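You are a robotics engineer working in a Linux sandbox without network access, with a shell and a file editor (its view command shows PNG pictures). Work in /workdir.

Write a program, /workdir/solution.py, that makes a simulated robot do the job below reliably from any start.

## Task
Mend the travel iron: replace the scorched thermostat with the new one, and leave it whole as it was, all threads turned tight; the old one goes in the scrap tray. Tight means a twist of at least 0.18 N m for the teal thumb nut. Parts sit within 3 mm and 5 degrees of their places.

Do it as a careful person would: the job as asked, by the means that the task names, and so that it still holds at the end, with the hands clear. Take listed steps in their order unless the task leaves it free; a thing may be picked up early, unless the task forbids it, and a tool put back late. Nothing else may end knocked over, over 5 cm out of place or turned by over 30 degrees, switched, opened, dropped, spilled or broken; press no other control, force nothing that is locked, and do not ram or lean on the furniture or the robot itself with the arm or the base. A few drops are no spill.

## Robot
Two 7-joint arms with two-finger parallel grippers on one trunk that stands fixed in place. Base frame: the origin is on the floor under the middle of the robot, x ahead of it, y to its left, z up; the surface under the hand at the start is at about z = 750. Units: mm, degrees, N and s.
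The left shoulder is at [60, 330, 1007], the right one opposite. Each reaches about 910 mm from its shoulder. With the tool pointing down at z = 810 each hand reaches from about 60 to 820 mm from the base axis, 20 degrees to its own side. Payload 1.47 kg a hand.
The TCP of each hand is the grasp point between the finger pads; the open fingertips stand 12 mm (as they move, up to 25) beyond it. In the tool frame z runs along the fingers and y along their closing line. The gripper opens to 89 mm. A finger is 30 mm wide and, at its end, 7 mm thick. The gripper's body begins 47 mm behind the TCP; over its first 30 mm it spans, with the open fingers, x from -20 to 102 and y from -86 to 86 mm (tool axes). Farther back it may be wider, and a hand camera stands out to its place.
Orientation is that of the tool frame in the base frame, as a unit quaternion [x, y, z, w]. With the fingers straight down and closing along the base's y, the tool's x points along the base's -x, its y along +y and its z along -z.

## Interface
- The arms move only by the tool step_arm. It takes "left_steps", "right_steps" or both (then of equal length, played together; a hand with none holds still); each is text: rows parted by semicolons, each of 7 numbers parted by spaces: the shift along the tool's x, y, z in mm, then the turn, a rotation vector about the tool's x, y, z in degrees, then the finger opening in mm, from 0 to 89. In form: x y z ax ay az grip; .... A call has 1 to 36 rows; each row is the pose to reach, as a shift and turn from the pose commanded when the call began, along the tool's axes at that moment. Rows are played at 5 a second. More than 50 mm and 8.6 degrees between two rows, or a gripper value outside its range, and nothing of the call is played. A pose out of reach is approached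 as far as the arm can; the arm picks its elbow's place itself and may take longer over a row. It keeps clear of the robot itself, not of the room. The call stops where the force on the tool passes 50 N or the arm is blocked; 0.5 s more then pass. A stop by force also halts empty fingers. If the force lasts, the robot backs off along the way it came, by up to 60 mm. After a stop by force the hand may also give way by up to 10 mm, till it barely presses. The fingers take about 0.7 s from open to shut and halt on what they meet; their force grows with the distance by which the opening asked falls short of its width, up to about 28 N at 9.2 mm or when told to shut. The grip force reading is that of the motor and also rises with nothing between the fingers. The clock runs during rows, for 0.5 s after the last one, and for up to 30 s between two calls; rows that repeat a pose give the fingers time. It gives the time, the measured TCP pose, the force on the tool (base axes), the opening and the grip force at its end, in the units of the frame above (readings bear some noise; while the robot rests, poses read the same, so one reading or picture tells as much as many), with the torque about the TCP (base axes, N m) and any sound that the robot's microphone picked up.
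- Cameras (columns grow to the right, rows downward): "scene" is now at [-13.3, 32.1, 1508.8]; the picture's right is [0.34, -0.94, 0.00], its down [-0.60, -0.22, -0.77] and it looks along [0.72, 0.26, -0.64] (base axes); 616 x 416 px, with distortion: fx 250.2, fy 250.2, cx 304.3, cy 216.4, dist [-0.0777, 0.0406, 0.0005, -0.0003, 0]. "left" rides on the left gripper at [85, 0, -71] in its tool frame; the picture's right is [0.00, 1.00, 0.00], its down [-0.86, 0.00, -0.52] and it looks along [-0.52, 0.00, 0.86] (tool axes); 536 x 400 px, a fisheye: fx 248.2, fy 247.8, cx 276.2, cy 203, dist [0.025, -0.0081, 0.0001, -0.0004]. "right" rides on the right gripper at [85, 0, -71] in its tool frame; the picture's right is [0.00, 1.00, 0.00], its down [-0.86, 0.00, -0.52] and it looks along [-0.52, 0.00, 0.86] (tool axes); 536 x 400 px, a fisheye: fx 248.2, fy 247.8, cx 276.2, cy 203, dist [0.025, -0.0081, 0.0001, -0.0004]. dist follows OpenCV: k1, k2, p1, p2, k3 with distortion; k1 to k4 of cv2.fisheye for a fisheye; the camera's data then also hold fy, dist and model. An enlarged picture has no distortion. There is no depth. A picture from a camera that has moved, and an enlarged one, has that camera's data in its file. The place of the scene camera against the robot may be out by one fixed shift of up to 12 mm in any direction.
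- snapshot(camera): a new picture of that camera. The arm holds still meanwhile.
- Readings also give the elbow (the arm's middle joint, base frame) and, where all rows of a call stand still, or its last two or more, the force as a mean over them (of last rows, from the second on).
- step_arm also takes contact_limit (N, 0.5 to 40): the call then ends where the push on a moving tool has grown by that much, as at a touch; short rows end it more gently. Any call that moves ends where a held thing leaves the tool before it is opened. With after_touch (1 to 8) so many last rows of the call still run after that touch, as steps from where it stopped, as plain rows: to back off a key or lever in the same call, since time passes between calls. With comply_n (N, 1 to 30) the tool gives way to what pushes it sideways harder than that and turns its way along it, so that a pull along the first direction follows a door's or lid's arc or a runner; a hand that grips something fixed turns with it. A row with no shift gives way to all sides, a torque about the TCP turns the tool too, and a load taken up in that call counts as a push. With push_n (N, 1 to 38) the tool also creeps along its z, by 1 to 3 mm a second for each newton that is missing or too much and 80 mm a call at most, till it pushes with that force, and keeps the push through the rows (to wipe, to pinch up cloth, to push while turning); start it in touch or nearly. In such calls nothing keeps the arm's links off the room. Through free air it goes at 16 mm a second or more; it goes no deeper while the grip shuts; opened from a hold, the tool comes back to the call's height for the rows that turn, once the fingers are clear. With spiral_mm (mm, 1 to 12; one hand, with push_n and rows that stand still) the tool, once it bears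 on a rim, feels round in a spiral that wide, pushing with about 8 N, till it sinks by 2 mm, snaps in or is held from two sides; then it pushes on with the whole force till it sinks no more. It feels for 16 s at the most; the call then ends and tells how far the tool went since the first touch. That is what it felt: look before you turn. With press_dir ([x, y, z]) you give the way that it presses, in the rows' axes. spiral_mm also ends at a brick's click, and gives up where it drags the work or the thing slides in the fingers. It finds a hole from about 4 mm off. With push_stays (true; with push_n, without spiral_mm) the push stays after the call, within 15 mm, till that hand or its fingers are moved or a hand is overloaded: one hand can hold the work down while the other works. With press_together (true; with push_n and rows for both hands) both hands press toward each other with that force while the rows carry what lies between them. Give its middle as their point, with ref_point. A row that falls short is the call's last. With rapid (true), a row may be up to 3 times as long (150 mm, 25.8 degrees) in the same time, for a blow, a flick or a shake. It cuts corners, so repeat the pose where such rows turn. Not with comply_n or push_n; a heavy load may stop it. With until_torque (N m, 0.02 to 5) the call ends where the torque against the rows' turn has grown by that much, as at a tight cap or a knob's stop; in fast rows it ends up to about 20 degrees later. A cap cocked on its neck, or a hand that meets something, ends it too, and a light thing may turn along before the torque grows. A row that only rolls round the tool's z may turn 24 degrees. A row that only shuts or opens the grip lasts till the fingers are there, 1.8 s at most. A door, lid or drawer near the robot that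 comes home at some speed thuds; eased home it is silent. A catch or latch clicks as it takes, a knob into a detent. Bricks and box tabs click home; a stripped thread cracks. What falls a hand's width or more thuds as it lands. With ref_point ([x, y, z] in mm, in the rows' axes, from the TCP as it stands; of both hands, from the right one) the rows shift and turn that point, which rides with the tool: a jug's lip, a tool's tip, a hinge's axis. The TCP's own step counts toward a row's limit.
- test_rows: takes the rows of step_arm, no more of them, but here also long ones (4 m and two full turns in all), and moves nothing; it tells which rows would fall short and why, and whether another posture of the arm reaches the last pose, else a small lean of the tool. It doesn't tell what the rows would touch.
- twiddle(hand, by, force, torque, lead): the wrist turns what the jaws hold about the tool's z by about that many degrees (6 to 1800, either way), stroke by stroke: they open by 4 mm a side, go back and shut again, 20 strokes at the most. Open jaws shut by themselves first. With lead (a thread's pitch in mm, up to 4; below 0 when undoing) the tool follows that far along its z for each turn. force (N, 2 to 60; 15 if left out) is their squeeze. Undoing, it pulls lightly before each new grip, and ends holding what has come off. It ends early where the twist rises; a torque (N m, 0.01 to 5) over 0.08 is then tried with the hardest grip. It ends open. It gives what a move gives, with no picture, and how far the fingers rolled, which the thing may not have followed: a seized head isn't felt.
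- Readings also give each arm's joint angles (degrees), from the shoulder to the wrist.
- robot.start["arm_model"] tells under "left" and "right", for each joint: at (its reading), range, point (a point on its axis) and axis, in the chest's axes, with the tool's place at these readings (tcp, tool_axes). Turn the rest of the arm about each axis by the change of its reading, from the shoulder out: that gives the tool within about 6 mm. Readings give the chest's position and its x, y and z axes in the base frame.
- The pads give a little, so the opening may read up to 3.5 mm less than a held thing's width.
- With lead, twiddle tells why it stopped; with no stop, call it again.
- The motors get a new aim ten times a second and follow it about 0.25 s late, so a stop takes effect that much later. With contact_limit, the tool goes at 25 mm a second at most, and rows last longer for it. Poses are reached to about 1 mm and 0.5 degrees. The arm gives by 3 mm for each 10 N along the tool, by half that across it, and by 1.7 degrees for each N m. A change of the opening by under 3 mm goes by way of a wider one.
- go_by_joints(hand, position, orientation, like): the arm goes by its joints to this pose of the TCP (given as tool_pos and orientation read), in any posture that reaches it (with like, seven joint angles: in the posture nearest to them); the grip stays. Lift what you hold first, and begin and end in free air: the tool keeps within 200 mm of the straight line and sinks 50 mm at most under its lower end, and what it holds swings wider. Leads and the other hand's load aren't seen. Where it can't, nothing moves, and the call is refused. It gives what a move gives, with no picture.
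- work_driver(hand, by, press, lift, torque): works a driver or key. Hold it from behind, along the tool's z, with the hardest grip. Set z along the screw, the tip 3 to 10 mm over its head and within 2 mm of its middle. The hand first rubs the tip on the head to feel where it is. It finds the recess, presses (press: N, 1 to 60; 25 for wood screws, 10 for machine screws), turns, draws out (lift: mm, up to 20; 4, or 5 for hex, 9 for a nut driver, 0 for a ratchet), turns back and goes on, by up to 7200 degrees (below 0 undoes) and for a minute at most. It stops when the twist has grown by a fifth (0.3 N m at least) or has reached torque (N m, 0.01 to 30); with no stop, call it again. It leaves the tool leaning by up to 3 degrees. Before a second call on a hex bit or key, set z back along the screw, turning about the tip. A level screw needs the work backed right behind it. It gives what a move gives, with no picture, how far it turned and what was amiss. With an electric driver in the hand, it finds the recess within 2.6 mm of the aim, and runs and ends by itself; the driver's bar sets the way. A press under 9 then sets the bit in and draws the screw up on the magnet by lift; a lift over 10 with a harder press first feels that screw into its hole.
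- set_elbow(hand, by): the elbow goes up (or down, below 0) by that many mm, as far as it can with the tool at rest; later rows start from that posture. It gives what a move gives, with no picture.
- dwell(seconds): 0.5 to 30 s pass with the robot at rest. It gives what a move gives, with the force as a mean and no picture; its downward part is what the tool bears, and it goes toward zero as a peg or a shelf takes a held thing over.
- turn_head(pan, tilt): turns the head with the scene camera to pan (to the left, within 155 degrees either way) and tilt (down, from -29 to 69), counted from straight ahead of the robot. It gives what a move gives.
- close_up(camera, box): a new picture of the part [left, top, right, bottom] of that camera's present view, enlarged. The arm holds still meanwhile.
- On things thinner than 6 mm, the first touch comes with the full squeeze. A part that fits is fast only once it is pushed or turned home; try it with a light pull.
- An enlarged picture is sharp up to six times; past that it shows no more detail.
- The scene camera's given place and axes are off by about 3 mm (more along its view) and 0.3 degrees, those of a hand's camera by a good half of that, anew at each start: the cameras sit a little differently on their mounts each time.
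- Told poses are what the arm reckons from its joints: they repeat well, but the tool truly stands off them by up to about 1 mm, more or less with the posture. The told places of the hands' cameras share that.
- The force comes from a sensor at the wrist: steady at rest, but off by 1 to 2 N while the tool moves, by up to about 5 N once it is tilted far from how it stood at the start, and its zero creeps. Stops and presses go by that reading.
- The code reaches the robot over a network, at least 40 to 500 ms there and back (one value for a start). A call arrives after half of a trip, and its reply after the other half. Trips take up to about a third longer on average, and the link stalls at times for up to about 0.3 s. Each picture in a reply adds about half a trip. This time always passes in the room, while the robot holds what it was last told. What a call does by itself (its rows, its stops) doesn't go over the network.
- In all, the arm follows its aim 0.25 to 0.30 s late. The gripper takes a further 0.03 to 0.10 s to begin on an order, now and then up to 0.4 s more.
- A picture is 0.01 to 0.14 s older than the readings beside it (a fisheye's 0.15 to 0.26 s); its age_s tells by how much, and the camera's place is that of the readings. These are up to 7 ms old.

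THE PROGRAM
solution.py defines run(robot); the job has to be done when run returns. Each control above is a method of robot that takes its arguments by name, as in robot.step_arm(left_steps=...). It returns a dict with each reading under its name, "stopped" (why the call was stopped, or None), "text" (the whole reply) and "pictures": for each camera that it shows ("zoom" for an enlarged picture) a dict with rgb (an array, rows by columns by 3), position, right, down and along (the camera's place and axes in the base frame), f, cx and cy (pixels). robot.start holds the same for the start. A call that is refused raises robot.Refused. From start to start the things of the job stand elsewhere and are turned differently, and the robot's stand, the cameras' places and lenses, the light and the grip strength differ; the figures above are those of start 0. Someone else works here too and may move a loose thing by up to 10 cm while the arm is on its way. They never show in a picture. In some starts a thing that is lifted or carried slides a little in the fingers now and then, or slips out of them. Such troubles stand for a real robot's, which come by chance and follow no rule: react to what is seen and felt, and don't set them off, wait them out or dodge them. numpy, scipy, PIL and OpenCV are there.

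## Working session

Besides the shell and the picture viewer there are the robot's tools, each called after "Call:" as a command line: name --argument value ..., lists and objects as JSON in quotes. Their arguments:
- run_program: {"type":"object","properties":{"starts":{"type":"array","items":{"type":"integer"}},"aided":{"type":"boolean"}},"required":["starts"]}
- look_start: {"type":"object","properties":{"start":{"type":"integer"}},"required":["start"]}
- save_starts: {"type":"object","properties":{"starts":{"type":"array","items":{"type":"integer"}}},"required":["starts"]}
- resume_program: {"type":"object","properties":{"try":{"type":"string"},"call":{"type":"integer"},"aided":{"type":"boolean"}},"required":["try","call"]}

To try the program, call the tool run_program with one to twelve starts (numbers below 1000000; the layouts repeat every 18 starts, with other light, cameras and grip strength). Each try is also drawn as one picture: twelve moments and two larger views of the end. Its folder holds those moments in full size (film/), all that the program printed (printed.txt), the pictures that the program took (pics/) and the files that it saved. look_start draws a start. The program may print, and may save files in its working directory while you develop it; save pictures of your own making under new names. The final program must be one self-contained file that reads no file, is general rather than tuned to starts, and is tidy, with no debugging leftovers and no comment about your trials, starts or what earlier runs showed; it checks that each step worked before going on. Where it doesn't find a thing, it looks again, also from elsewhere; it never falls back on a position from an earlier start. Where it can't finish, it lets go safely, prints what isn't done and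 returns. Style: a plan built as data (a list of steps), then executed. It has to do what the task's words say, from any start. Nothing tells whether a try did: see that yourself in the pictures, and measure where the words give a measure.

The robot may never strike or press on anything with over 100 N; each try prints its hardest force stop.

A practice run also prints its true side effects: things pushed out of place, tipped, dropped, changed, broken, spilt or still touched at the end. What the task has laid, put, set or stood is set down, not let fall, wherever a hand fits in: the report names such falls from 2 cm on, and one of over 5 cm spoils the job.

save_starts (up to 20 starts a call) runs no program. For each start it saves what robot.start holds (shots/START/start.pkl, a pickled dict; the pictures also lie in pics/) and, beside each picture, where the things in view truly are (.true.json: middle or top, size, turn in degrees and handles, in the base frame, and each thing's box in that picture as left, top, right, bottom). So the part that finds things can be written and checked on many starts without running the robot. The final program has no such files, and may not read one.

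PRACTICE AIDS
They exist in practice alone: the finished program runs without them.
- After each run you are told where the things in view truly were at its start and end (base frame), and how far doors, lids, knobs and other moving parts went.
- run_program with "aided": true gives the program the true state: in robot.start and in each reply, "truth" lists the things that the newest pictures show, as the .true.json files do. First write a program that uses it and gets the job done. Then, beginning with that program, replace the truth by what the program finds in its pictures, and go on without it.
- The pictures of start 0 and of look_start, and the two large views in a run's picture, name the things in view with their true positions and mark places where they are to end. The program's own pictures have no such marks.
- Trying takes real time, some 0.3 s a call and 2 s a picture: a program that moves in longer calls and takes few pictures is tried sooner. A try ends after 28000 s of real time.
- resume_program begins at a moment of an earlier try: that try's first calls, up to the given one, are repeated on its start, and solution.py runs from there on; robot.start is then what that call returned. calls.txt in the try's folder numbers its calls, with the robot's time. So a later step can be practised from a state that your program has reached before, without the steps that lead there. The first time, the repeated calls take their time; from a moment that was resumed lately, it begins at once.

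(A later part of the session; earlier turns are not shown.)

```bash
cd /workdir && cat src/e_bench.py
```

```text
# ---------------------------------------------------------------- what lies where

TABLE_HEIGHT = 750.0
CELL = 5.0  # of the table's map
MAP_X, MAP_Y = np.arange(250, 1100, CELL), np.arange(-500, 800, CELL)
FITS = 0.55  # share of an outline that must lie on edges
LYING = (4, 4, 0, 0, 0, 6)  # doubt about a thing that lies on something level


class Bench:
    """The poses of the things, the free room between them, and the looking that tells both."""

    def __init__(self, robot):
        self.robot = robot
        self.arms = [Arm(robot, "left"), Arm(robot, "right")]
        self.poses = {}  # of the things that are not in a hand
        self.stack = [SOLE, OLD, SKIRT, WHEEL, TANK, HANDLE, NUT]  # the parts in the iron
        self.table = TABLE_HEIGHT
        self.scene_camera = None
        self.top = None  # map of the table's top
        self.clutter = []  # shapes round whatever else stands there

    # ---- room

    def others(self, *things):
        return [(t.walls or t.shape, pose) for t, pose in self.poses.items() if t not in things]

    def iron(self):
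        """The parts that are in the iron now, as one shape."""
        return joined(*[(part.shape, part.seat) for part in self.stack])

    def room(self, shape, pose, *ignored):
        obstacles = self.others(*ignored) + [(c, np.eye(4)) for c in self.clutter]
        return min([60.0] + [gap(shape, pose, *obstacle) for obstacle in obstacles])

    def on_map(self, layer, points):
        cells = (np.atleast_2d(points)[:, 1::-1] - (MAP_Y[0], MAP_X[0])) / CELL
        return sample(layer, cells[None])[0]

    def free_map(self, thing):
        """For each place on the table, how far it is from any edge and any other thing."""
        free = self.top.copy()
        for shape, pose in self.others(thing) + [(c, np.eye(4)) for c in self.clutter]:
            cells = (apply(pose, shape.corners)[:, 1::-1] - (MAP_Y[0], MAP_X[0])) / CELL
            cv2.fillConvexPoly(free, cv2.convexHull(cells.round().astype(np.int32)), 0)
        inland = cv2.distanceTransform(self.top, cv2.DIST_L2, 5) * CELL - 25
        return np.minimum(cv2.distanceTransform(free, cv2.DIST_L2, 5) * CELL, inland)

    def resting(self, thing, point, attitude):
        """The pose of a thing that lies on the table so, with its middle over the point."""
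        x, y, _ = point - apply(attitude, thing.shape.middle)
        return shift(x, y, self.table - apply(attitude, thing.shape.corners)[:, 2].min()) @ attitude

    def travel(self, arm, target):
        """Go to the target by the lowest way that is clear."""
        start, hand = arm.aim, hand_shape(round(arm.width))

        def tightness(tool):
            room = self.room(hand, tool)
            if arm.load:
                room = min(room, self.room(arm.load.shape, tool @ arm.hold))
            return max(15 - room, 0) + 5 * max(-arm.spare_reach(tool), 0)

        def trouble(way):
            legs = zip([start] + way, way)
            return max(tightness(tool) for a, b in legs for tool in arm.between(a, b, 20))

        heights = np.arange(min(start[2, 3], target[2, 3]), self.table + 380, 25)
        ways = [[target]] + [[raised(start, z - start[2, 3]), raised(target, z - target[2, 3]), target]
                             for z in sorted([*heights, max(start[2, 3], target[2, 3])])]
        bearable, troubles = max(tightness(start), tightness(target)) + 1, []
        for way in ways:
            troubles.append(trouble(way))
            if troubles[-1] <= bearable:
                break
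        for stop in ways[int(np.argmin(troubles))]:
            if norm(six_of(inv(arm.aim) @ stop)) > 0.1:
                arm.go(stop, 25 if arm.load else 40)

    def stand_aside(self, arm):
        if norm(arm.aim[:3, 3] - arm.aside[:3, 3]) > 10:
            self.travel(arm, arm.aside)
            arm.raise_elbow()

    def call_in(self, arm):
        """Give this arm the table to itself, with its camera calibrated."""
        for other in self.arms:
            if other is not arm:
                self.stand_aside(other)
        if not arm.calibrated:
            self.calibrate(arm)

    # ---- pictures

    def scene_view(self, points, *shown):
        box = span_box(self.scene_camera, self.robot.start["pictures"]["scene"], points, 1)
        picture = self.robot.close_up(camera="scene", box=box)["pictures"]["zoom"]
        return View(picture, self.scene_camera, self.others(*shown))

    def overview(self):
        return self.scene_view(block([330, 1000], [-430, 680], [self.table]))

    def vantages(self, arm, point, distance, yaws):
        """Tool poses from which the arm's camera sees the point past the fingers."""
        gaze = MOUNT[:3, 3] + distance * apply(turn(y=-15), UP)
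        outward = heading(point - arm.shoulder)
        for lean, yaw in itertools.product((0, 15, 30), yaws):
            attitude = turn(z=outward) @ turn(y=-lean) @ turn(z=yaw - outward) @ DOWNWARD
            tool = shift(*point - apply(attitude, gaze)) @ attitude
            if arm.spare_reach(tool) > 3 and abs(arm.roll_at(tool)) < 150 and self.room(hand_shape(89), tool) > 15:
                yield tool

    # ---- the table and the iron

    def chart(self, view):
        """Map the table's top, and put a shape round everything large that is not known."""
        grid = block(MAP_X, MAP_Y, [self.table]).reshape(len(MAP_X), len(MAP_Y), 3)
        pixels = view.pixels(inv(view.camera), grid)
        wood = sample(view.coloured(WOOD).astype(np.uint8), pixels) * view.inside(pixels)
        _, labels, stats, _ = cv2.connectedComponentsWithStats(cv2.morphologyEx(wood, cv2.MORPH_OPEN, np.ones((5, 5))))
        if len(stats) < 2:
            raise Trouble("the table is not in view")
        top = (labels == 1 + stats[1:, cv2.CC_STAT_AREA].argmax()).astype(np.uint8)
        cv2.fillConvexPoly(top, cv2.convexHull(cv2.findNonZero(top)), 1)
        self.top = np.pad(top[1:-1, 1:-1], 1)
        unknown = self.top * (1 - wood)
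        for known in self.others():
            unknown[sample(view.silhouette(*known), pixels) > 0] = 0
        unknown = cv2.morphologyEx(unknown, cv2.MORPH_OPEN, np.ones((30, 30)))
        self.clutter = [
            Shape([level(cv2.boxPoints(cv2.minAreaRect(patch))[:, ::-1] * CELL + (MAP_X[0], MAP_Y[0]),
                         self.table, self.table + 280)], spacing=20.0)
            for patch in cv2.findContours(unknown, cv2.RETR_EXTERNAL, cv2.CHAIN_APPROX_SIMPLE)[0]]

    def spot(self, thing, overview, look_closer, sigma=LYING):
        """The pose of a thing that shows in the overview, or None."""
        attitudes = [turn(z=yaw) @ turn(y=thing.slant) for yaw in range(0, thing.period or 1, 8)]
        reach = 0.7 * thing.shape.radius + 10
        points = blobs(overview, thing.shape, thing.colour, self.resting(thing, np.zeros(3), attitudes[0]))
        points = [p for p in points if self.on_map(self.top, p)[0]
                  and all(c.depth(p[None])[0] < 0 for c in self.clutter)]
        for point in points[:4]:
            view = look_closer(point + block(*[[-1, 1]] * 2, [0]) * (thing.shape.radius + reach / 2))
            guesses = search(view, thing.shape, [self.resting(thing, point, a) for a in attitudes], reach)
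            pose, fitting = max((fit([view], thing.shape, guess, sigma, 4) for guess in guesses[:3]),
                                key=lambda result: result[1])
            if fitting > FITS:
                return pose
        return None

    def find_iron(self):
        whole = Thing("iron", joined((PLATE.shape, np.eye(4)), (self.iron(), np.eye(4))), PLATE.colour)
        for pan, tilt in [(5, 50), (20, 42), (-10, 42)]:
            self.robot.turn_head(pan=pan, tilt=tilt)
            picture = self.robot.snapshot(camera="scene")["pictures"]["scene"]
            self.scene_camera = shift(*picture["position"])
            self.scene_camera[:3, :3] = np.c_[picture["right"], picture["down"], picture["along"]]
            overview = self.overview()
            self.chart(overview)
            self.clutter = []
            pose = self.spot(whole, overview, self.scene_view, (8, 8, 8, 0, 0, 6))
            if pose is not None:
                sink = shift(z=self.table - pose[2, 3])
                self.scene_camera = overview.camera = sink @ self.scene_camera
                self.poses[PLATE] = sink @ pose
                self.place_iron(sink @ pose)
                self.chart(overview)
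                return
        raise Trouble("the iron is not to be found")

    def place_iron(self, pose):
        self.poses.update({part: pose @ part.seat for part in self.stack})

    def calibrate(self, arm):
        """Find how a hand's camera sits, from its fingers; the first hand also measures the iron."""
        free = self.free_map(None)
        spots = block(MAP_X[::6], MAP_Y[::6], [self.table])
        spots = spots[self.on_map(free, spots) > 0.5 * free.max()]
        backdrop = spots[norm(spots - (arm.shoulder + (500, 0, 0))).argmin()]
        self.travel(arm, next(self.vantages(arm, backdrop, 260, [90 * arm.side]), arm.aside))
        fingers = arm.finger_sights()
        first = not any(other.calibrated for other in self.arms)
        views, iron = self.iron_views(arm) if first else [], self.iron()
        plate, mount = self.poses[PLATE], arm.mount

        def solved(x):
            return shift(*x[:3]) @ mount @ turn(*x[3:6]), plate @ nudge(x[6:12]), plate @ nudge(x[6:12] + x[12:18])

        def sights(x):
            camera, stand, sole = solved(x)
            seen = [(view, FINGER, inv(camera) @ finger) for view, finger in fingers]
            for (stand_view, iron_view, tool), error in zip(views, x[18:].reshape(-1, 3)):
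                back = inv(shift(*error) @ tool @ camera)
                seen += [(stand_view, PLATE.shape, back @ stand), (iron_view, iron, back @ sole)]
            return seen

        sigma = [1.5, 1, 2.5, 0.3, 0.3, 0.3, 4, 4, 1, 0, 0, 1, 1, 1, 0, 0, 0, 0.5] + [0.35] * 3 * len(views)
        x, fitting = align(sights, sigma, 3)
        if fitting < FITS:
            raise Mishap(f"the {arm.name} camera does not see what it should")
        arm.mount, stand, sole = solved(x)
        arm.calibrated = True
        if first:
            self.table, self.poses[PLATE] = stand[2, 3], stand
            self.place_iron(sole)
            self.scene_camera = shift(*(stand - plate)[:3, 3]) @ self.scene_camera

    def iron_views(self, arm):
        """Pictures of the iron from several sides: (view of the stand, view of the iron, tool pose)."""
        views, whole = [], joined((PLATE.shape, np.eye(4)), (self.iron(), np.eye(4)))
        for side in (180, 90, 0):
            plate = self.poses[PLATE]
            yaws = heading(plate[:3, 0]) + side + np.array([0, -30, 30])
            tool = next(self.vantages(arm, apply(plate, (0, 0, 50)), 205, yaws), None)
            if tool is None:
                continue
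            self.travel(arm, tool)
            view = arm.look(apply(plate, whole.skin), 3, [])
            if not views:
                found, _ = fit([view], whole, search(view, whole, [plate], 25)[0], LYING, 5)
                self.scene_camera = shift(*(found - plate)[:3, 3]) @ self.scene_camera
                self.poses[PLATE] = found
                self.place_iron(found)
            stand_view = copy.copy(view)
            stand_view.blockers = view.blockers + self.others(PLATE)
            views.append((stand_view, view, arm.pose))
        if not views:
            raise Trouble("the iron is out of reach")
        return views

    def measure_iron(self, arm):
        """Refresh the iron's pose from where the hand is; it may shift a little in its stand."""
        iron, pose = self.iron(), self.poses[SOLE]
        view = arm.look(apply(pose, iron.skin), 3, self.others(*self.stack))
        pose, fitting = track(view, iron, pose, [pose @ turn(z=yaw) for yaw in (-1.5, 0, 1.5)], 6, LYING)
        if fitting < FITS:
            raise Mishap("the iron does not look as it should")
        self.place_iron(pose)
        return view

    # ---- loose things

    def measure(self, arm, thing):
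        """Refresh a thing's pose from where the hand is."""
        if not self.refresh(thing, arm.look(apply(self.poses[thing], thing.shape.skin), 8, self.others(thing))):
            raise Mishap(f"the {thing.name} is not where it was")

    def refresh(self, thing, view):
        """Update a thing's pose; tells whether the view shows it about where it was."""
        pose, yaws = self.poses[thing], range(-8, 9, 2) if thing.period else [0]
        variants = [about(apply(pose, thing.shape.middle), turn(z=yaw)) @ pose for yaw in yaws]
        pose, fitting = track(view, thing.shape, pose, variants, 10, (*LYING[:5], max(yaws)))
        if fitting > FITS:
            self.poses[thing] = pose
        return fitting > FITS

    def review(self, wanted):
        """Check with the head's camera what lies on the table, and find what is wanted or has moved."""
        for arm in self.arms:
            self.stand_aside(arm)
        missing = [thing for thing in wanted if thing not in self.poses]
        for thing in [t for t in self.poses if t is not PLATE and t not in self.stack]:
            if not self.refresh(thing, self.scene_view(apply(self.poses[thing], thing.shape.skin), thing)):
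                del self.poses[thing]
                missing.append(thing)
        for thing in missing:
            self.find(thing)

    def find(self, thing):
        """Look for a thing with the head's camera, then with the hands' all round the iron."""
        for arm in self.arms:
            self.stand_aside(arm)
        pose = self.spot(thing, self.overview(), self.scene_view)
        places = self.poses[PLATE][:3, 3] + block([110, -130], [0, -200, 200, -400, 400], [0])
        for place in sorted(places, key=lambda p: norm(p - self.poses[PLATE][:3, 3])):
            if pose is not None:
                break
            ways = ((arm, tool) for arm in sorted(self.arms, key=lambda a: norm(a.shoulder - place)) if not arm.load
                    for tool in self.vantages(arm, place, 270, arm.side * np.array([90, 135, 45, 180])))
            arm, tool = next(ways, (None, None))
            if arm:
                self.call_in(arm)
                self.travel(arm, tool)
                look = functools.partial(arm.look, margin=3, blockers=self.others())
                pose = self.spot(thing, look(place + block([-140, 140], [-140, 140], [0])), look)
        if pose is None:
            raise Trouble(f"the {thing.name} is not to be found")
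        self.poses[thing] = pose
```

```bash
cd /workdir && cat src/f_job.py; cat build.py dev/trace.py dev/lg.sh
```

```text
# ---------------------------------------------------------------- the job

ATTEMPTS = 8  # at one step
SLACK = 14  # by how much the fingers open wider than a part
PITCH = 1.0  # of the nut's thread
THREAD = 6.5  # how far over its seat the nut meets the thread
STUD = (30, 0, 119)  # its tip, in the iron's frame
TIGHT = 0.3  # N m


class Job(Bench):
    """The steps of the plan."""

    def survey(self):
        for arm in self.arms:
            arm.raise_elbow()
        self.find_iron()
        self.call_in(self.arms[0])
        self.review([TRAY, NEW])
        self.chart_anew()

    def chart_anew(self):
        for arm in self.arms:
            self.stand_aside(arm)
        self.chart(self.overview())

    def take_off(self, part):
        self.bring(part, self.parking_places, self.set_down)

    def scrap(self, part):
        self.bring(part, self.tray_places, self.set_in_tray)
        self.call_in(self.arms[0])
        self.inspect(self.arms[0])

    def put_on(self, part):
        self.bring(part, self.seats, self.insert)

    def withdraw(self):
        for arm in self.arms:
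            self.stand_aside(arm)

    # ---- where a part may go

    def seats(self, part):
        return [self.poses[SOLE] @ part.seat @ turn(z=yaw) for yaw in range(0, 360, part.period or 360)]

    def tray_places(self, part):
        return [self.poses[TRAY] @ shift(x, 0, TRAY_FLOOR) @ turn(z=yaw)
                for x in (0, -15, 15) for yaw in range(0, 360, 30)]

    def free_places(self, part, near, yaws, count):
        """Poses on the table with room all round, nearest to a point first."""
        free = self.free_map(part)
        spots = block(MAP_X[::4], MAP_Y[::4], [self.table])
        spots = spots[self.on_map(free, spots) > 50]
        places, taken = [], []
        for spot in spots[np.argsort(norm(spots - near))]:
            poses = [self.resting(part, spot, turn(z=yaw) @ turn(y=part.slant)) for yaw in yaws]
            if (all(norm(spot - other) > 50 for other in taken)
                    and self.on_map(free, apply(poses[0], part.shape.skin)).min() > 42):
                places += poses
                taken.append(spot)
                if len(taken) == count:
                    break
        return places

    def parking_places(self, part):
        sole = self.poses[SOLE]
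        return self.free_places(part, sole[:3, 3] + (-70, 230, 0), [heading(sole[:3, 0])], 6)

    def relay_places(self, part):
        """Places where a part can be laid down to be taken anew, by either hand."""
        return self.free_places(part, np.array([500, 0, self.table]), range(0, 360, 45), 4)

    # ---- choosing hand and grip

    def rise(self, part, pose):
        """How far over this pose the hand comes in and goes out."""
        seated = norm((inv(self.poses[SOLE] @ part.seat) @ pose)[:3, 3]) < 15
        return part.lift if seated else 60

    def effort(self, arm, part, pose, grip):
        """How awkward it is to hold the part so at this pose; infinite if the arm can't."""
        tool = pose @ grip.pose
        above = raised(tool, self.rise(part, pose))
        spare = min(arm.spare_reach(tool), arm.spare_reach(above))
        if spare < -2 or abs(arm.roll_at(tool)) > 155:
            return np.inf
        hand = hand_shape(round(grip.width + SLACK))
        shut = hand_shape(round(grip.width))
        if apply(tool, shut.corners)[:, 2].min() < self.table:
            return np.inf
        room = min(self.room(shut, tool, part), self.room(hand, tool, part), self.room(hand, above, part))
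        if room < 0:
            return np.inf
        usual = self.poses[SOLE] @ DOWNWARD
        return (angle(tool[:3, 2], -UP) / 15 + 10 / (2 + room) + 20 / (5 + spare)
                + angle(tool[:3, 0], usual[:3, 0]) / 180 + self.arms.index(arm))

    def route(self, part, goals, exact):
        """The next leg of the easiest way to a goal: (arm, grip, where to, whether that is the goal)."""
        holder = next((arm for arm in self.arms if arm.load is part), None)
        grasps = list(itertools.product(self.arms, part.grips))
        if holder:
            firsts = [(0.0, holder, Grip(inv(holder.hold), holder.width, self.holds_exactly(holder)))]
        else:
            firsts = [(self.effort(arm, part, self.poses[part], grip), arm, grip) for arm, grip in grasps]

        def legs(starts, ends, must_be_exact):
            return [(cost + self.effort(arm, part, end, grip) + 0.02 * k, arm, grip, end)
                    for cost, arm, grip in starts if cost < np.inf and grip.exact >= must_be_exact
                    for k, end in enumerate(ends)]

        def easiest(options):
            return min(options, key=lambda option: option[0], default=(np.inf,))

        cost, *leg = easiest(legs(firsts, goals, exact))
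        if cost < np.inf:
            return *leg, True
        lasts = [easiest(legs([(0.0, arm, grip)], goals, exact))[:3] for arm, grip in grasps]
        lasts = [last for last in lasts if last[0] < np.inf]
        options = []
        for place in self.relay_places(part):
            onward = min((cost + self.effort(arm, part, place, grip) for cost, arm, grip in lasts), default=np.inf)
            if onward < np.inf:
                options += legs([(cost + onward, arm, grip) for cost, arm, grip in firsts], [place], False)
        cost, *leg = easiest(options)
        if cost == np.inf:
            raise Trouble(f"no hand can take the {part.name} to its place")
        return *leg, False

    def holds_exactly(self, arm):
        errors = [six_of(arm.hold @ grip.pose) for grip in arm.load.grips if grip.exact]
        return any(norm(e[:3]) < 8 and norm(e[3:5]) < 8 and abs(e[5]) < 20 for e in errors)

    def bring(self, part, places, finish):
        """Take a part to one of its places, by way of the table if no one grip can do it."""
        for _ in range(ATTEMPTS):
            arm, grip, goal, last = self.route(part, places(part), finish == self.insert)
            try:
                self.call_in(arm)
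                if arm.load is not part:
                    self.pick(arm, part, grip)
                (finish if last else self.set_down)(arm, goal)
                if last:
                    return
            except Mishap as mishap:
                print(f"Trying again: {mishap}.")
                self.recover(arm, part)
        raise Trouble(f"the {part.name} did not get to its place")

    def recover(self, arm, part):
        """Get the hand clear and see how things stand."""
        if arm.load:
            arm.grip(0)
            try:
                self.check_hold(arm)
            except Mishap:
                arm.load = None
            if arm.width < 10:
                arm.load = None
        if not arm.load:
            arm.grip(max(arm.opening, arm.width + SLACK))
        arm.feel(raised(arm.aim, max(self.table + 172 - arm.aim[2, 3], 0)), 20)
        if not arm.load and (part in self.stack or part not in self.poses):
            self.poses[part] = self.poses[SOLE] @ part.seat
            self.travel(arm, self.poses[SOLE] @ shift(30, 0, 170) @ DOWNWARD)
            if part not in self.stack:
                self.stack.append(part)
            if not self.refresh(part, arm.look(apply(self.poses[part], part.shape.skin), 8, self.others(part))):
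                self.stack.remove(part)
                del self.poses[part]
        self.review([] if arm.load else [part])

    # ---- handling

    def pick(self, arm, part, grip):
        rise = self.rise(part, self.poses[part])
        arm.grip(grip.width + SLACK)
        self.travel(arm, raised(self.poses[part] @ grip.pose, min(rise, 60)))
        self.measure(arm, part)
        target = self.poses[part] @ grip.pose
        arm.settle(raised(target, min(rise, 60)))
        if arm.feel(target, 6):
            raise Mishap(f"the fingers met something at the {part.name}")
        arm.grip(0)
        if abs(arm.width - grip.width) > 3.5:
            raise Mishap(f"the fingers did not shut on the {part.name}")
        arm.load, arm.hold = part, inv(arm.pose) @ self.poses.pop(part)
        seated = part in self.stack
        if seated and part is NUT:
            self.unscrew(arm)
        if seated:
            self.stack.remove(part)
        if arm.feel(raised(arm.aim, target[2, 3] + rise - arm.aim[2, 3]), 15):
            raise Mishap(f"the {part.name} did not come up")
        self.check_hold(arm)

    def unscrew(self, arm):
        for _ in range(6):
            arm.twiddle(by=-1800, force=30, lead=-PITCH, torque=0.6)
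            if arm.opening == 0:
                return
        raise Mishap("the nut did not come off")

    def check_hold(self, arm):
        """Measure how the part sits in the fingers."""
        part = arm.load
        view = arm.look(apply(arm.pose @ arm.hold, part.shape.skin), 7, self.others())
        slid = [arm.pose @ shift(z=down) @ about((0, 0, 15), turn(y=pitch)) @ arm.hold
                for down in range(-3, 13, 3) for pitch in range(-24, 25, 4)]
        sigma = (3, 1, 1.5, 1, 4, 2 * bool(part.period))
        pose, fitting = track(view, part.shape, arm.pose @ arm.hold, slid, 5, sigma, arm.pose)
        if fitting < FITS:
            raise Mishap(f"the {part.name} is not in the fingers as it was")
        arm.hold = inv(arm.pose) @ pose

    def hover(self, arm, goal):
        """Bring the held part right over its goal."""
        rise = self.rise(arm.load, goal)
        self.travel(arm, raised(goal @ inv(arm.hold), rise))
        self.check_hold(arm)
        arm.settle(raised(goal @ inv(arm.hold), rise))

    def release(self, arm, pose):
        part, arm.load = arm.load, None
        self.poses[part] = pose
        arm.grip(arm.width + SLACK)
        arm.go(raised(arm.aim, min(self.rise(part, pose), 60)), 15)

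    def height(self, arm, goal):
        """How far the held part is over its goal."""
        middle = arm.load.shape.middle
        return (apply(arm.pose @ arm.hold, middle) - apply(goal, middle))[2]

    def lower(self, arm, goal, force, tolerance):
        """Lower the held part till it bears on something; tells whether that is at the goal."""
        touched = arm.feel(raised(arm.aim, -self.height(arm, goal) - 8), force)
        if self.height(arm, goal) > tolerance:
            self.check_hold(arm)
        return touched and self.height(arm, goal) <= tolerance

    def set_down(self, arm, goal):
        part = arm.load
        self.hover(arm, goal)
        if not (self.lower(arm, goal, 2.5, 4) or self.lower(arm, goal, 5, 4)):
            raise Mishap(f"the {part.name} did not come to rest where it should")
        self.release(arm, goal)
        self.measure(arm, part)

    def set_in_tray(self, arm, goal):
        in_tray = inv(self.poses[TRAY]) @ goal
        self.travel(arm, raised(goal @ inv(arm.hold), 60))
        self.measure(arm, TRAY)
        self.set_down(arm, self.poses[TRAY] @ in_tray)

    def insert(self, arm, goal):
        part = arm.load
        self.hover(arm, goal)
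        self.ease_in(arm, goal, THREAD + 2 if part is NUT else 2)
        if part is NUT:
            self.screw(arm)
        self.stack.append(part)
        self.release(arm, goal)
        self.inspect(arm)

    def ease_in(self, arm, goal, tolerance):
        """Lower a part on its pins; where it catches, try again a little to each side."""
        part, stud = arm.load, apply(self.poses[SOLE], STUD)
        lowest, tries = np.inf, 0
        while not self.lower(arm, goal, 6 if tries else 3.5, tolerance):
            height = self.height(arm, goal)
            lowest, tries = (height, 1) if height < lowest - 2 else (lowest, tries + 1)
            if tries == 1:
                continue
            if tries > 14:
                raise Mishap(f"the {part.name} sticks {height:.0f} mm over its seat")
            if part in (SKIRT, HANDLE) and height < part.lift - 18 and tries % 3 != 2:
                nudged = about(stud, turn(z=0.6 * (tries // 3) * (-1) ** (tries % 3))) @ goal
            else:
                nudged = shift(*apply(turn(z=137.5 * tries), (0.7 * np.sqrt(tries - 2), 0, 0))) @ goal
            arm.feel(raised(nudged @ inv(arm.hold), height + 3), 12)

    def inspect(self, arm):
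        self.travel(arm, self.poses[SOLE] @ shift(30, 0, 170) @ DOWNWARD)
        arm.grip(89)
        self.measure_iron(arm)

    def screw(self, arm):
        for _ in range(12):
            if arm.twiddle(by=360, force=30, lead=PITCH, torque=TIGHT)["stopped"]:
                return
        raise Mishap("the nut did not get tight")

    def let_go(self):
        pass


PLAN = [
    ("find the iron, the tray and the new thermostat", Job.survey),
    ("unscrew the thumb nut", Job.take_off, NUT),
    ("take off the handle", Job.take_off, HANDLE),
    ("take off the water tank", Job.take_off, TANK),
    ("take off the heat wheel", Job.take_off, WHEEL),
    ("take off the skirt", Job.take_off, SKIRT),
    ("put the scorched thermostat in the scrap tray", Job.scrap, OLD),
    ("put in the new thermostat", Job.put_on, NEW),
    ("put on the skirt", Job.put_on, SKIRT),
    ("put on the heat wheel", Job.put_on, WHEEL),
    ("put on the water tank", Job.put_on, TANK),
    ("put on the handle", Job.put_on, HANDLE),
    ("screw on the thumb nut", Job.put_on, NUT),
    ("take the hands away", Job.withdraw),
]


def run(robot):
    job = Job(robot)
    for done, (_, step, *arguments) in enumerate(PLAN):
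        try:
            step(job, *arguments)
        except (Trouble, Mishap, robot.Refused) as trouble:
            job.let_go()
            print(f"Stopped: {trouble}. Not done: {'; '.join(text for text, *_ in PLAN[done:])}.")
            return
    print("The iron is mended.")
"""build.py [final | dev | resume RUN STEP [END]] [+extra.py]"""
import sys, glob, base64, zlib, pickle
a = [x for x in sys.argv[1:] if not x.startswith('+')]; extra = [x[1:] for x in sys.argv[1:] if x.startswith('+')]
s = ''.join(open(f).read() for f in sorted(glob.glob('/workdir/src/*.py')))
if a[0] != 'final':
    s += open('/workdir/dev/trace.py').read()
    if a[0] == 'resume':
        b = open('%s/state%02d.pkl' % (a[1], int(a[2])), 'rb').read()
        s += '_RESUME = %r\n_STEPS = slice(%s, %s)\n' % (base64.b64encode(zlib.compress(b)), a[2], a[3] if len(a) > 3 else None)
        print('call', pickle.loads(b)['n'])
    elif len(a) > 1: s += '_STEPS = slice(0, %s)\n' % a[1]
    for f in extra: s += open(f).read()
open('/workdir/solution.py', 'w').write(s); compile(s, 'solution.py', 'exec')


# ================================================================ development tracing (not in the final program)
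import pickle as _pk, sys as _sys, time as _time, traceback as _tb
from PIL import Image as _Im
np.set_printoptions(precision=2, suppress=True, linewidth=220)
_S = dict(n=0, clock=0, truth={}, log=None, job=None)
def _log(*a):
    print('[%d %.0f]' % (_S['n'], _S['clock']), *a, file=_S['log'], flush=True)
def _who(k=2):
    f, out = _sys._getframe(k), []
    while f and len(out) < 4:
        if not f.f_code.co_name.startswith(('_', '<')) and f.f_code.co_name not in ('play', 'wrapped', 'call'): out.append(f.f_code.co_name)
        f = f.f_back
    return '<'.join(out)
class _Spy:
    def __init__(s, r): s.r = r; s.start = r.start; s.Refused = r.Refused
    def __getattr__(s, name):
        def call(**kw):
            try: rep = getattr(s.r, name)(**kw)
            except Exception as e:
                _log('REFUSED', name, kw, e); raise
            _S['n'] += 1; _S['clock'] = rep.get('clock', _S['clock'])
            if rep.get('pictures'): _S['truth'] = {t['name']: t for t in rep.get('truth') or [] if 'centre' in t}
            h = kw.get('hand') or ('left' if 'left_steps' in kw else 'right' if 'right_steps' in kw else None)
            if h and h + '_tool_pos' in rep:
                R = Rotation.from_quat(rep[h + '_orientation']).as_matrix()
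                extra = [l[:230] for l in rep['text'].split('\n') if not l.startswith(('left', 'right', 'chest', 'head', 'clock')) and 'changed by as much' not in l]
                _log(' ', _who(), h[0], rep[h + '_tool_pos'], 'yaw %.1f lean %.1f' % (heading(-R[:, 0]), angle(R[:, 2], -UP)), 'F', rep[h + '_wrist_force'], 'M', rep[h + '_moment'], 'w', rep[h + '_width'], 'g', rep[h + '_grasp_force'],
                     'J', np.round(rep[h + '_joint angles']).astype(int).tolist(), {k: v for k, v in kw.items() if k not in ('hand', 'left_steps', 'right_steps', 'position', 'orientation', 'like')} or '', 'STOP' if rep['stopped'] else '', extra or '')
            else: _log(' ', _who(), name, kw)
            return rep
        return call
_THINGS = [PLATE, TRAY, SOLE, OLD, NEW, SKIRT, WHEEL, TANK, HANDLE, NUT]
def _draw(view, items, name):
    im = view.rgb.copy()
    for shape, seen in items:
        for u, v in view.contour(shape, seen)[1].round().astype(int): im[v, u] = (255, 0, 0); im[v, u + 1] = (255, 255, 0)
    _Im.fromarray(im[::-1, ::-1] if im.shape[0] == im.shape[1] else im).save(name + '.jpg', quality=88)
_view_init = View.__init__
def _view(self, picture, camera, blockers=()):
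    _view_init(self, picture, camera, blockers); self.n = _S['n']; self.truth = _S['truth']; j = _S['job']
    _pk.dump(dict(picture, rgb=cv2.imencode('.png', picture['rgb'])[1], camera=camera, truth=_S['truth'], who=_who(), table=j.table, poses={t.name: p for t, p in j.poses.items()}, stack=[t.name for t in j.stack],
                  arms={a.name: dict(pose=a.pose, width=a.width, load=a.load and a.load.name, hold=a.hold, mount=a.mount) for a in j.arms}), open('v%04d.pkl' % self.n, 'wb'))
View.__init__ = _view
_fit = fit
def fit(views, shape, pose, sigma, span=2.0, axes=None):
    found, q = _fit(views, shape, pose, sigma, span, axes)
    names = [t.name for t in _THINGS if t.shape is shape] or ['iron']
    name, mid = names[0].split()[-1], apply(found, shape.middle if names != ['iron'] else SOLE.shape.middle)
    near = [t for n, t in views[0].truth.items() if n.split()[-1] == name.replace('iron', 'soleplate')]
    t = min(near, key=lambda t: norm(mid - t['centre']), default=None)
    _log('FIT', _who(), name, 'q %.2f' % q, 'mid', mid, 'yaw %.1f tilt %.1f' % (heading(found[:3, 0]), angle(found[:3, 2], UP)), 'moved', six_of(inv(pose @ shift(*shape.middle)) @ found @ shift(*shape.middle)), 'ERR %s yaw %s tilt %s' % (mid - t['centre'], t['yaw'], t['tilt']) if t else '')
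    if q > getattr(views[0], 'best', {}).get(name, -1):
        views[0].best = dict(getattr(views[0], 'best', {}), **{name: q}); _draw(views[0], [(shape, inv(views[0].camera) @ found)], 'f%04d_%s' % (views[0].n, name))
    return found, q
def _wrap(cls, name, after):
    fn = getattr(cls, name)
    def wrapped(self, *a, **k):
        t = _time.process_time(); r = fn(self, *a, **k); after(self, r, _time.process_time() - t, *a); return r
    setattr(cls, name, wrapped)
_wrap(Bench, 'calibrate', lambda s, r, t, arm: _log('CAL', arm.name, (arm.mount - MOUNT)[:3, 3], six_of(inv(MOUNT) @ arm.mount)[3:], 'plate', six_of(s.poses[PLATE]), 'sole', six_of(s.poses[SOLE]), 'cpu %.1f' % t))
_wrap(Bench, 'chart', lambda s, r, t, *a: _log('CHART', [c.corners[:4, :2].round().tolist() for c in s.clutter]))
_wrap(Job, 'route', lambda s, r, t, part, *a: _log('ROUTE', part.name, r[0].name, 'grip', six_of(r[1].pose @ DOWNWARD), 'to', six_of(r[2]), r[3], 'cpu %.1f' % t))
_wrap(Job, 'hover', lambda s, r, t, *a: _log('HOVER off', six_of(inv(a[1]) @ a[0].pose @ a[0].hold), 'hold', six_of(DOWNWARD @ a[0].hold)))
_wrap(Job, 'lower', lambda s, r, t, *a: _log('LOWER', a[0].load.name, r, 'off', six_of(inv(a[1]) @ a[0].pose @ a[0].hold), 'F', a[0].force))
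_minit = Mishap.__init__
def _mishap(self, *a): _minit(self, *a); _log('MISHAP', a)
Mishap.__init__ = _mishap
def _state(j):
    return dict(poses={t.name: p for t, p in j.poses.items()}, stack=[t.name for t in j.stack], clutter=[c.corners for c in j.clutter],
                plain={k: v for k, v in vars(j).items() if k not in ('robot', 'arms', 'poses', 'stack', 'clutter')},
                arms=[dict(mount=a.mount, calibrated=a.calibrated, aim=a.aim, opening=a.opening, hold=a.hold, load=a.load and a.load.name) for a in j.arms])
def _restore(j, s):
    T = {t.name: t for t in _THINGS}
    vars(j).update(s['plain']); j.poses = {T[n]: p for n, p in s['poses'].items()}; j.stack = [T[n] for n in s['stack']]; j.clutter = [Shape([c], spacing=20.) for c in s['clutter']]
    for a, d in zip(j.arms, s['arms']): vars(a).update(d); a.load = T.get(d['load'])
_run, _RESUME, _STEPS = run, None, slice(None)
def run(robot):
    _S['log'] = open('log.txt', 'w')
    def traced(k, text, step):
        def go(job, *a):
            if _S['job'] is None:
                _S['job'] = job
                if _RESUME:
                    import base64, zlib; st = _pk.loads(zlib.decompress(base64.b64decode(_RESUME))); _restore(job, st); _S['n'] = st['n']
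            _log('STEP', k, text); _pk.dump(dict(_state(job), n=_S['n']), open('state%02d.pkl' % k, 'wb'))
            step(job, *a)
        return go
    PLAN[:] = [(text, traced(k, text, step), *a) for k, (text, step, *a) in enumerate(PLAN)][_STEPS]
    try: _run(_Spy(robot))
    except Exception: print(_tb.format_exc()[-1200:])
#!/bin/bash
# lg.sh RUN [from] [to] : compact log
python - "$@" <<'P'
import sys,re
a=sys.argv; lo=int(a[2]) if len(a)>2 else 0; hi=int(a[3]) if len(a)>3 else 99999
for l in open('/workdir/runs/%s/log.txt'%a[1]):
    m=re.match(r'\[(\d+)',l)
    if not m: continue
    n=int(m[1]); move=l.split(']',1)[1].startswith('   ')
    if len(a)==2 and move: continue
    if lo<=n<=hi and 'close_up' not in l and 'rest<look' not in l:
        l=re.sub(r' +',' ',l).replace(', ',' ').replace('[ ','[').replace(' ]',']'); l=re.sub(r'(\w+<\w+)<[\w<]+',r'\1',l)
        if len(a)<5: l=re.sub(r' J \[.*?\]','',l)
        print(l.strip()[:420])
P
```

```bash
cd /workdir; ls runs; ls runs/012_start13 | head -30; ls shots
```

```text
002_start0
003_start0
004_start0
005_start0
006_start0
007_start1
007_start13
007_start17
007_start5
007_start6
007_start9
008_start13
009_start3
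010_start13
010_start3
011_start0
011_start17
011_start9
012_start0
012_start1
012_start13
012_start17
012_start6
012_start9
calls.txt
f0006_iron.jpg
f0020_iron.jpg
f0030_tray.jpg
f0032_thermostat.jpg
f0037_nut.jpg
f0047_nut.jpg
f0052_nut.jpg
f0059_nut.jpg
f0064_handle.jpg
f0073_handle.jpg
f0077_handle.jpg
f0086_handle.jpg
f0092_tank.jpg
f0100_tank.jpg
f0105_tank.jpg
f0112_tank.jpg
f0118_wheel.jpg
f0125_wheel.jpg
f0130_wheel.jpg
f0141_wheel.jpg
f0145_skirt.jpg
f0153_skirt.jpg
f0156_skirt.jpg
f0159_skirt.jpg
f0164_skirt.jpg
f0167_tray.jpg
f0168_thermostat.jpg
f0169_nut.jpg
f0170_handle.jpg
0
1
10
11
12
13
14
15
16
17
2
3
4
5
6
7
8
9
```

View /workdir/start0/pics/000_scene.png

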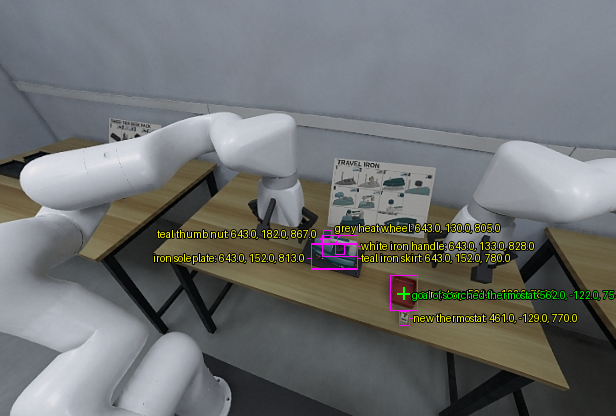

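```bash
cd /workdir && ls runs/012_start0 | grep -v -E '^(v0|f0)' ; ls runs/012_start0/film; cat runs/012_start0/printed.txt; dev/lg.sh 012_start0 | cut -c1-230 | grep -E 'STEP|ROUTE|MISHAP|LOWER|CAL|CHART'
```

```text
calls.txt
film
film.png
log.txt
pics
printed.txt
solution.py
state00.pkl
state01.pkl
state02.pkl
state03.pkl
state04.pkl
state05.pkl
state06.pkl
state07.pkl
state08.pkl
state09.pkl
state10.pkl
state11.pkl
state12.pkl
state13.pkl
00_0s.png
01_13s.png
02_39s.png
03_122s.png
04_241s.png
05_305s.png
06_359s.png
07_449s.png
08_528s.png
09_617s.png
10_799s.png
11_913s.png
Trying again: the heat wheel is not in the fingers as it was.
The iron is mended.
[0 0] STEP 0 find the iron the tray and the new thermostat
[5 8] CHART [[[840.0 -195.0] [840.0 255.0] [1095.0 255.0] [1095.0 -195.0]]]
[6 8] CHART [[[840.0 -195.0] [840.0 255.0] [1095.0 255.0] [1095.0 -195.0]]]
[26 35] CAL left [0.09 -0.14 -0.27] [-0.02 0.16 0.06] plate [642.89 152.32 750.23 -0. 0. 90.11] sole [642.78 152.51 750.23 -0. -0. 90.1] cpu 0.9
[33 40] CHART [[[840.0 -195.0] [840.0 260.0] [1095.0 260.0] [1095.0 -195.0]]]
[33 40] STEP 1 unscrew the thumb nut
[33 40] ROUTE thumb nut left grip [0. 0. 27. 0. 0. 0.] to [530. 420. 750.23 0. 0. 90.1] True cpu 0.2
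[59 252] LOWER thumb nut True off [-0.2 -0.08 0.12 0.04 -0.23 0.33] F [0. 0.3 0.9]
[63 255] STEP 2 take off the handle
[63 255] ROUTE handle left grip [-52. 0. 64. 0. 0. 0.] to [489.93 338.23 724.92 -13.36 13.33 89.38] True cpu 0.0
[88 288] LOWER handle True off [-0.29 0.1 0.24 0.14 0.12 -0.1] F [0.1 0.5 0.5]
[92 292] STEP 3 take off the water tank
[92 292] ROUTE water tank left grip [-12. 0. 32. 0. 0. 0.] to [590.02 348.65 750.23 0. 0. 90.1] True cpu 0.1
[114 323] LOWER water tank True off [-0.21 0.19 1.62 -0.28 -0.52 -0.16] F [0.1 0.1 0.5]
[118 326] STEP 4 take off the heat wheel
[118 326] ROUTE heat wheel left grip [0. 0. 27. 0. 0. 0.] to [510. 500. 750.23 0. 0. 90.1] True cpu 0.2
[138 351] MISHAP ('the heat wheel is not in the fingers as it was',)
[141 353] MISHAP ('the heat wheel is not in the fingers as it was',)
[157 369] ROUTE heat wheel left grip [0. 0. 27. 0. 0. 90.] to [510. 500. 750.23 0. 0. 90.1] True cpu 0.1
[174 396] LOWER heat wheel True off [0.14 -0.39 0.18 -0.14 -0.15 -0.14] F [-0.1 0.5 0.3]
[178 400] STEP 5 take off the skirt
[178 400] ROUTE skirt left grip [-14. 0. 45. 0. 0. 0.] to [630. 540.3 750.23 0. 0. 90.1] True cpu 0.0
[198 434] LOWER skirt True off [0.18 -0.43 0.09 0.1 -0.08 -0.03] F [-0.2 0.6 0.4]
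[202 438] STEP 6 put the scorched thermostat in the scrap tray
[202 438] ROUTE scorched thermostat left grip [0. 0. 33. 0. 0. 0.] to [563.78 -123. 754.23 0. 0. 88.3] True cpu 0.4
[229 474] LOWER scorched thermostat True off [1. 0.47 1.47 0.07 -0.03 -0.05] F [0.1 -0.1 0.3]
[237 484] STEP 7 put in the new thermostat
[237 484] ROUTE new thermostat left grip [0. 0. 33. 0. 0. 0.] to [642.93 132.26 770.23 -0. -0. 90.66] True cpu 0.1
[254 512] LOWER new thermostat True off [-0.37 -0.2 1.41 0.05 -0.03 0.15] F [0.2 0.4 0.3]
[260 518] STEP 8 put on the skirt
[260 518] ROUTE skirt left grip [-14. 0. 45. 0. 0. 0.] to [642.89 154.19 763.23 -0. -0. 90.72] True cpu 0.0
[280 551] LOWER skirt True off [-0.52 -0.4 0.39 -0.15 0.17 0.15] F [-0.9 0. 0.1]
[286 557] STEP 9 put on the heat wheel
[286 557] ROUTE heat wheel left grip [0. 0. 27. 0. 0. 0.] to [643.13 131.19 798.23 -0. -0. 90.72] True cpu 0.1
[305 586] LOWER heat wheel True off [-0.21 -0.43 0.24 0.19 0.04 -0.12] F [-0.1 0.4 0.3]
[311 591] STEP 10 put on the water tank
[311 591] ROUTE water tank left grip [-12. 0. 32. 0. 0. 0.] to [642.59 183.36 798.23 -0. -0. 90.75] True cpu 0.0
[336 620] LOWER water tank False off [0.66 0.15 71.26 -0.23 0.12 0.16] F [-0.4 0.5 -0.4]
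[339 623] LOWER water tank False off [0.57 0.4 61.11 -0.15 -0.45 0.16] F [-0.6 0.3 0.2]
[342 625] LOWER water tank False off [0.57 -0.19 61.26 0.11 -1.58 0.25] F [-0.4 0.2 -0.3]
[346 628] LOWER water tank False off [0.3 0.21 61.16 0.17 -0.24 0.32] F [-0.8 0.7 0.1]
[350 632] LOWER water tank False off [-0.23 -0.58 61.55 0.53 -0.4 0.88] F [-0.5 0.2 -0.3]
[354 635] LOWER water tank False off [-0.35 0.59 61.37 -0.04 0.01 0.07] F [-0.8 0.3 0.]
[358 638] LOWER water tank False off [-0.48 -0.32 61.53 -0.05 -0.17 0.13] F [-0.8 0.5 0.]
[360 643] LOWER water tank True off [2.12 -0.41 1.43 -0.2 -0.17 0.29] F [-0.4 0.1 0.6]
[366 651] STEP 11 put on the handle
[366 651] ROUTE handle left grip [-52. 0. 64. 0. 0. 0.] to [642.84 184.48 798.23 -0. -0. 90.91] True cpu 0.0
[385 678] LOWER handle True off [0.65 0.03 1.24 0. -0.23 0.16] F [-0.5 0.3 0.4]
[391 684] STEP 12 screw on the thumb nut
[391 684] ROUTE thumb nut left grip [0. 0. 27. 0. 0. 0.] to [642.7 185.47 858.23 -0. -0. 91.03] True cpu 0.1
[410 710] LOWER thumb nut True off [-0.23 -0.03 5.27 -0.04 -0.04 -0.04] F [0. 0.2 0.2]
[423 909] STEP 13 take the hands away
```

```bash
cd /workdir && cd runs/012_start6 && ls f0*.jpg | tr '\n' ' '; cat /workdir/dev/mont.py
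```

```text
f0006_iron.jpg f0007_iron.jpg f0021_iron.jpg f0031_tray.jpg f0033_thermostat.jpg f0038_nut.jpg f0048_nut.jpg f0054_nut.jpg f0061_nut.jpg f0066_handle.jpg f0077_handle.jpg f0082_handle.jpg f0089_handle.jpg f0093_tank.jpg f0103_tank.jpg f0108_tank.jpg f0117_tank.jpg f0123_wheel.jpg f0130_wheel.jpg f0135_wheel.jpg f0142_wheel.jpg f0146_skirt.jpg f0158_skirt.jpg f0163_skirt.jpg f0170_skirt.jpg f0187_thermostat.jpg f0194_thermostat.jpg f0198_tray.jpg f0201_thermostat.jpg f0208_thermostat.jpg f0215_iron.jpg f0219_thermostat.jpg f0230_thermostat.jpg f0234_thermostat.jpg f0247_iron.jpg f0251_skirt.jpg f0258_skirt.jpg f0263_skirt.jpg f0268_skirt.jpg f0275_iron.jpg f0279_wheel.jpg f0286_wheel.jpg f0291_wheel.jpg f0300_iron.jpg f0306_tank.jpg f0313_tank.jpg f0318_tank.jpg f0330_iron.jpg f0334_handle.jpg f0341_handle.jpg f0346_handle.jpg f0353_handle.jpg f0356_handle.jpg f0364_iron.jpg f0370_nut.jpg f0377_nut.jpg f0382_nut.jpg f0398_iron.jpg import sys
from PIL import Image, ImageDraw
out=sys.argv[1]; cols=int(sys.argv[2]); fs=sys.argv[3:]
ims=[]
for f in fs:
    r=f.endswith(':r'); f=f[:-2] if r else f
    im=Image.open(f).convert('RGB')
    if r: im=im.rotate(180)
    ImageDraw.Draw(im).text((3,3),f.split('/')[-1],fill=(255,255,0))
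    ims.append(im)
w=max(i.width for i in ims);h=max(i.height for i in ims)
M=Image.new('RGB',(w*cols,h*((len(ims)+cols-1)//cols)))
for k,i in enumerate(ims): M.paste(i,(k%cols*w,k//cols*h))
M.save(out)
```

View /workdir/runs/012_start0/film.png

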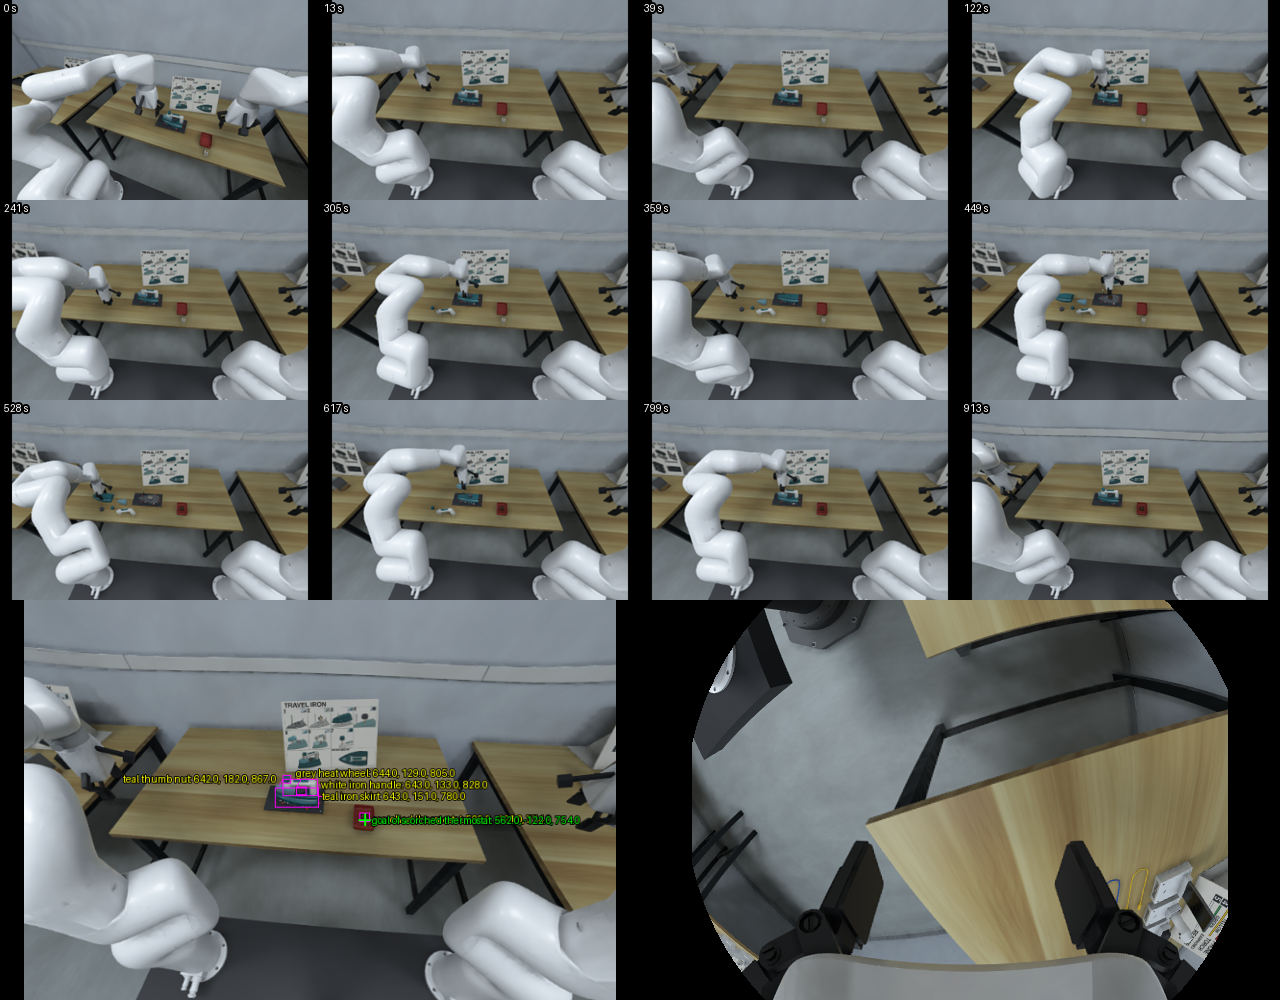

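```bash
cd /workdir/runs/012_start6 && python /workdir/dev/mont.py /tmp/m.png 4 f0038_nut.jpg f0066_handle.jpg f0093_tank.jpg f0123_wheel.jpg f0146_skirt.jpg f0187_thermostat.jpg f0263_skirt.jpg f0318_tank.jpg && python -c "
from PIL import Image
i=Image.open('/tmp/m.png');print(i.size);i.thumbnail((1600,1600));i.save('/tmp/m.png')"
```

```text
(2144, 1072)
```

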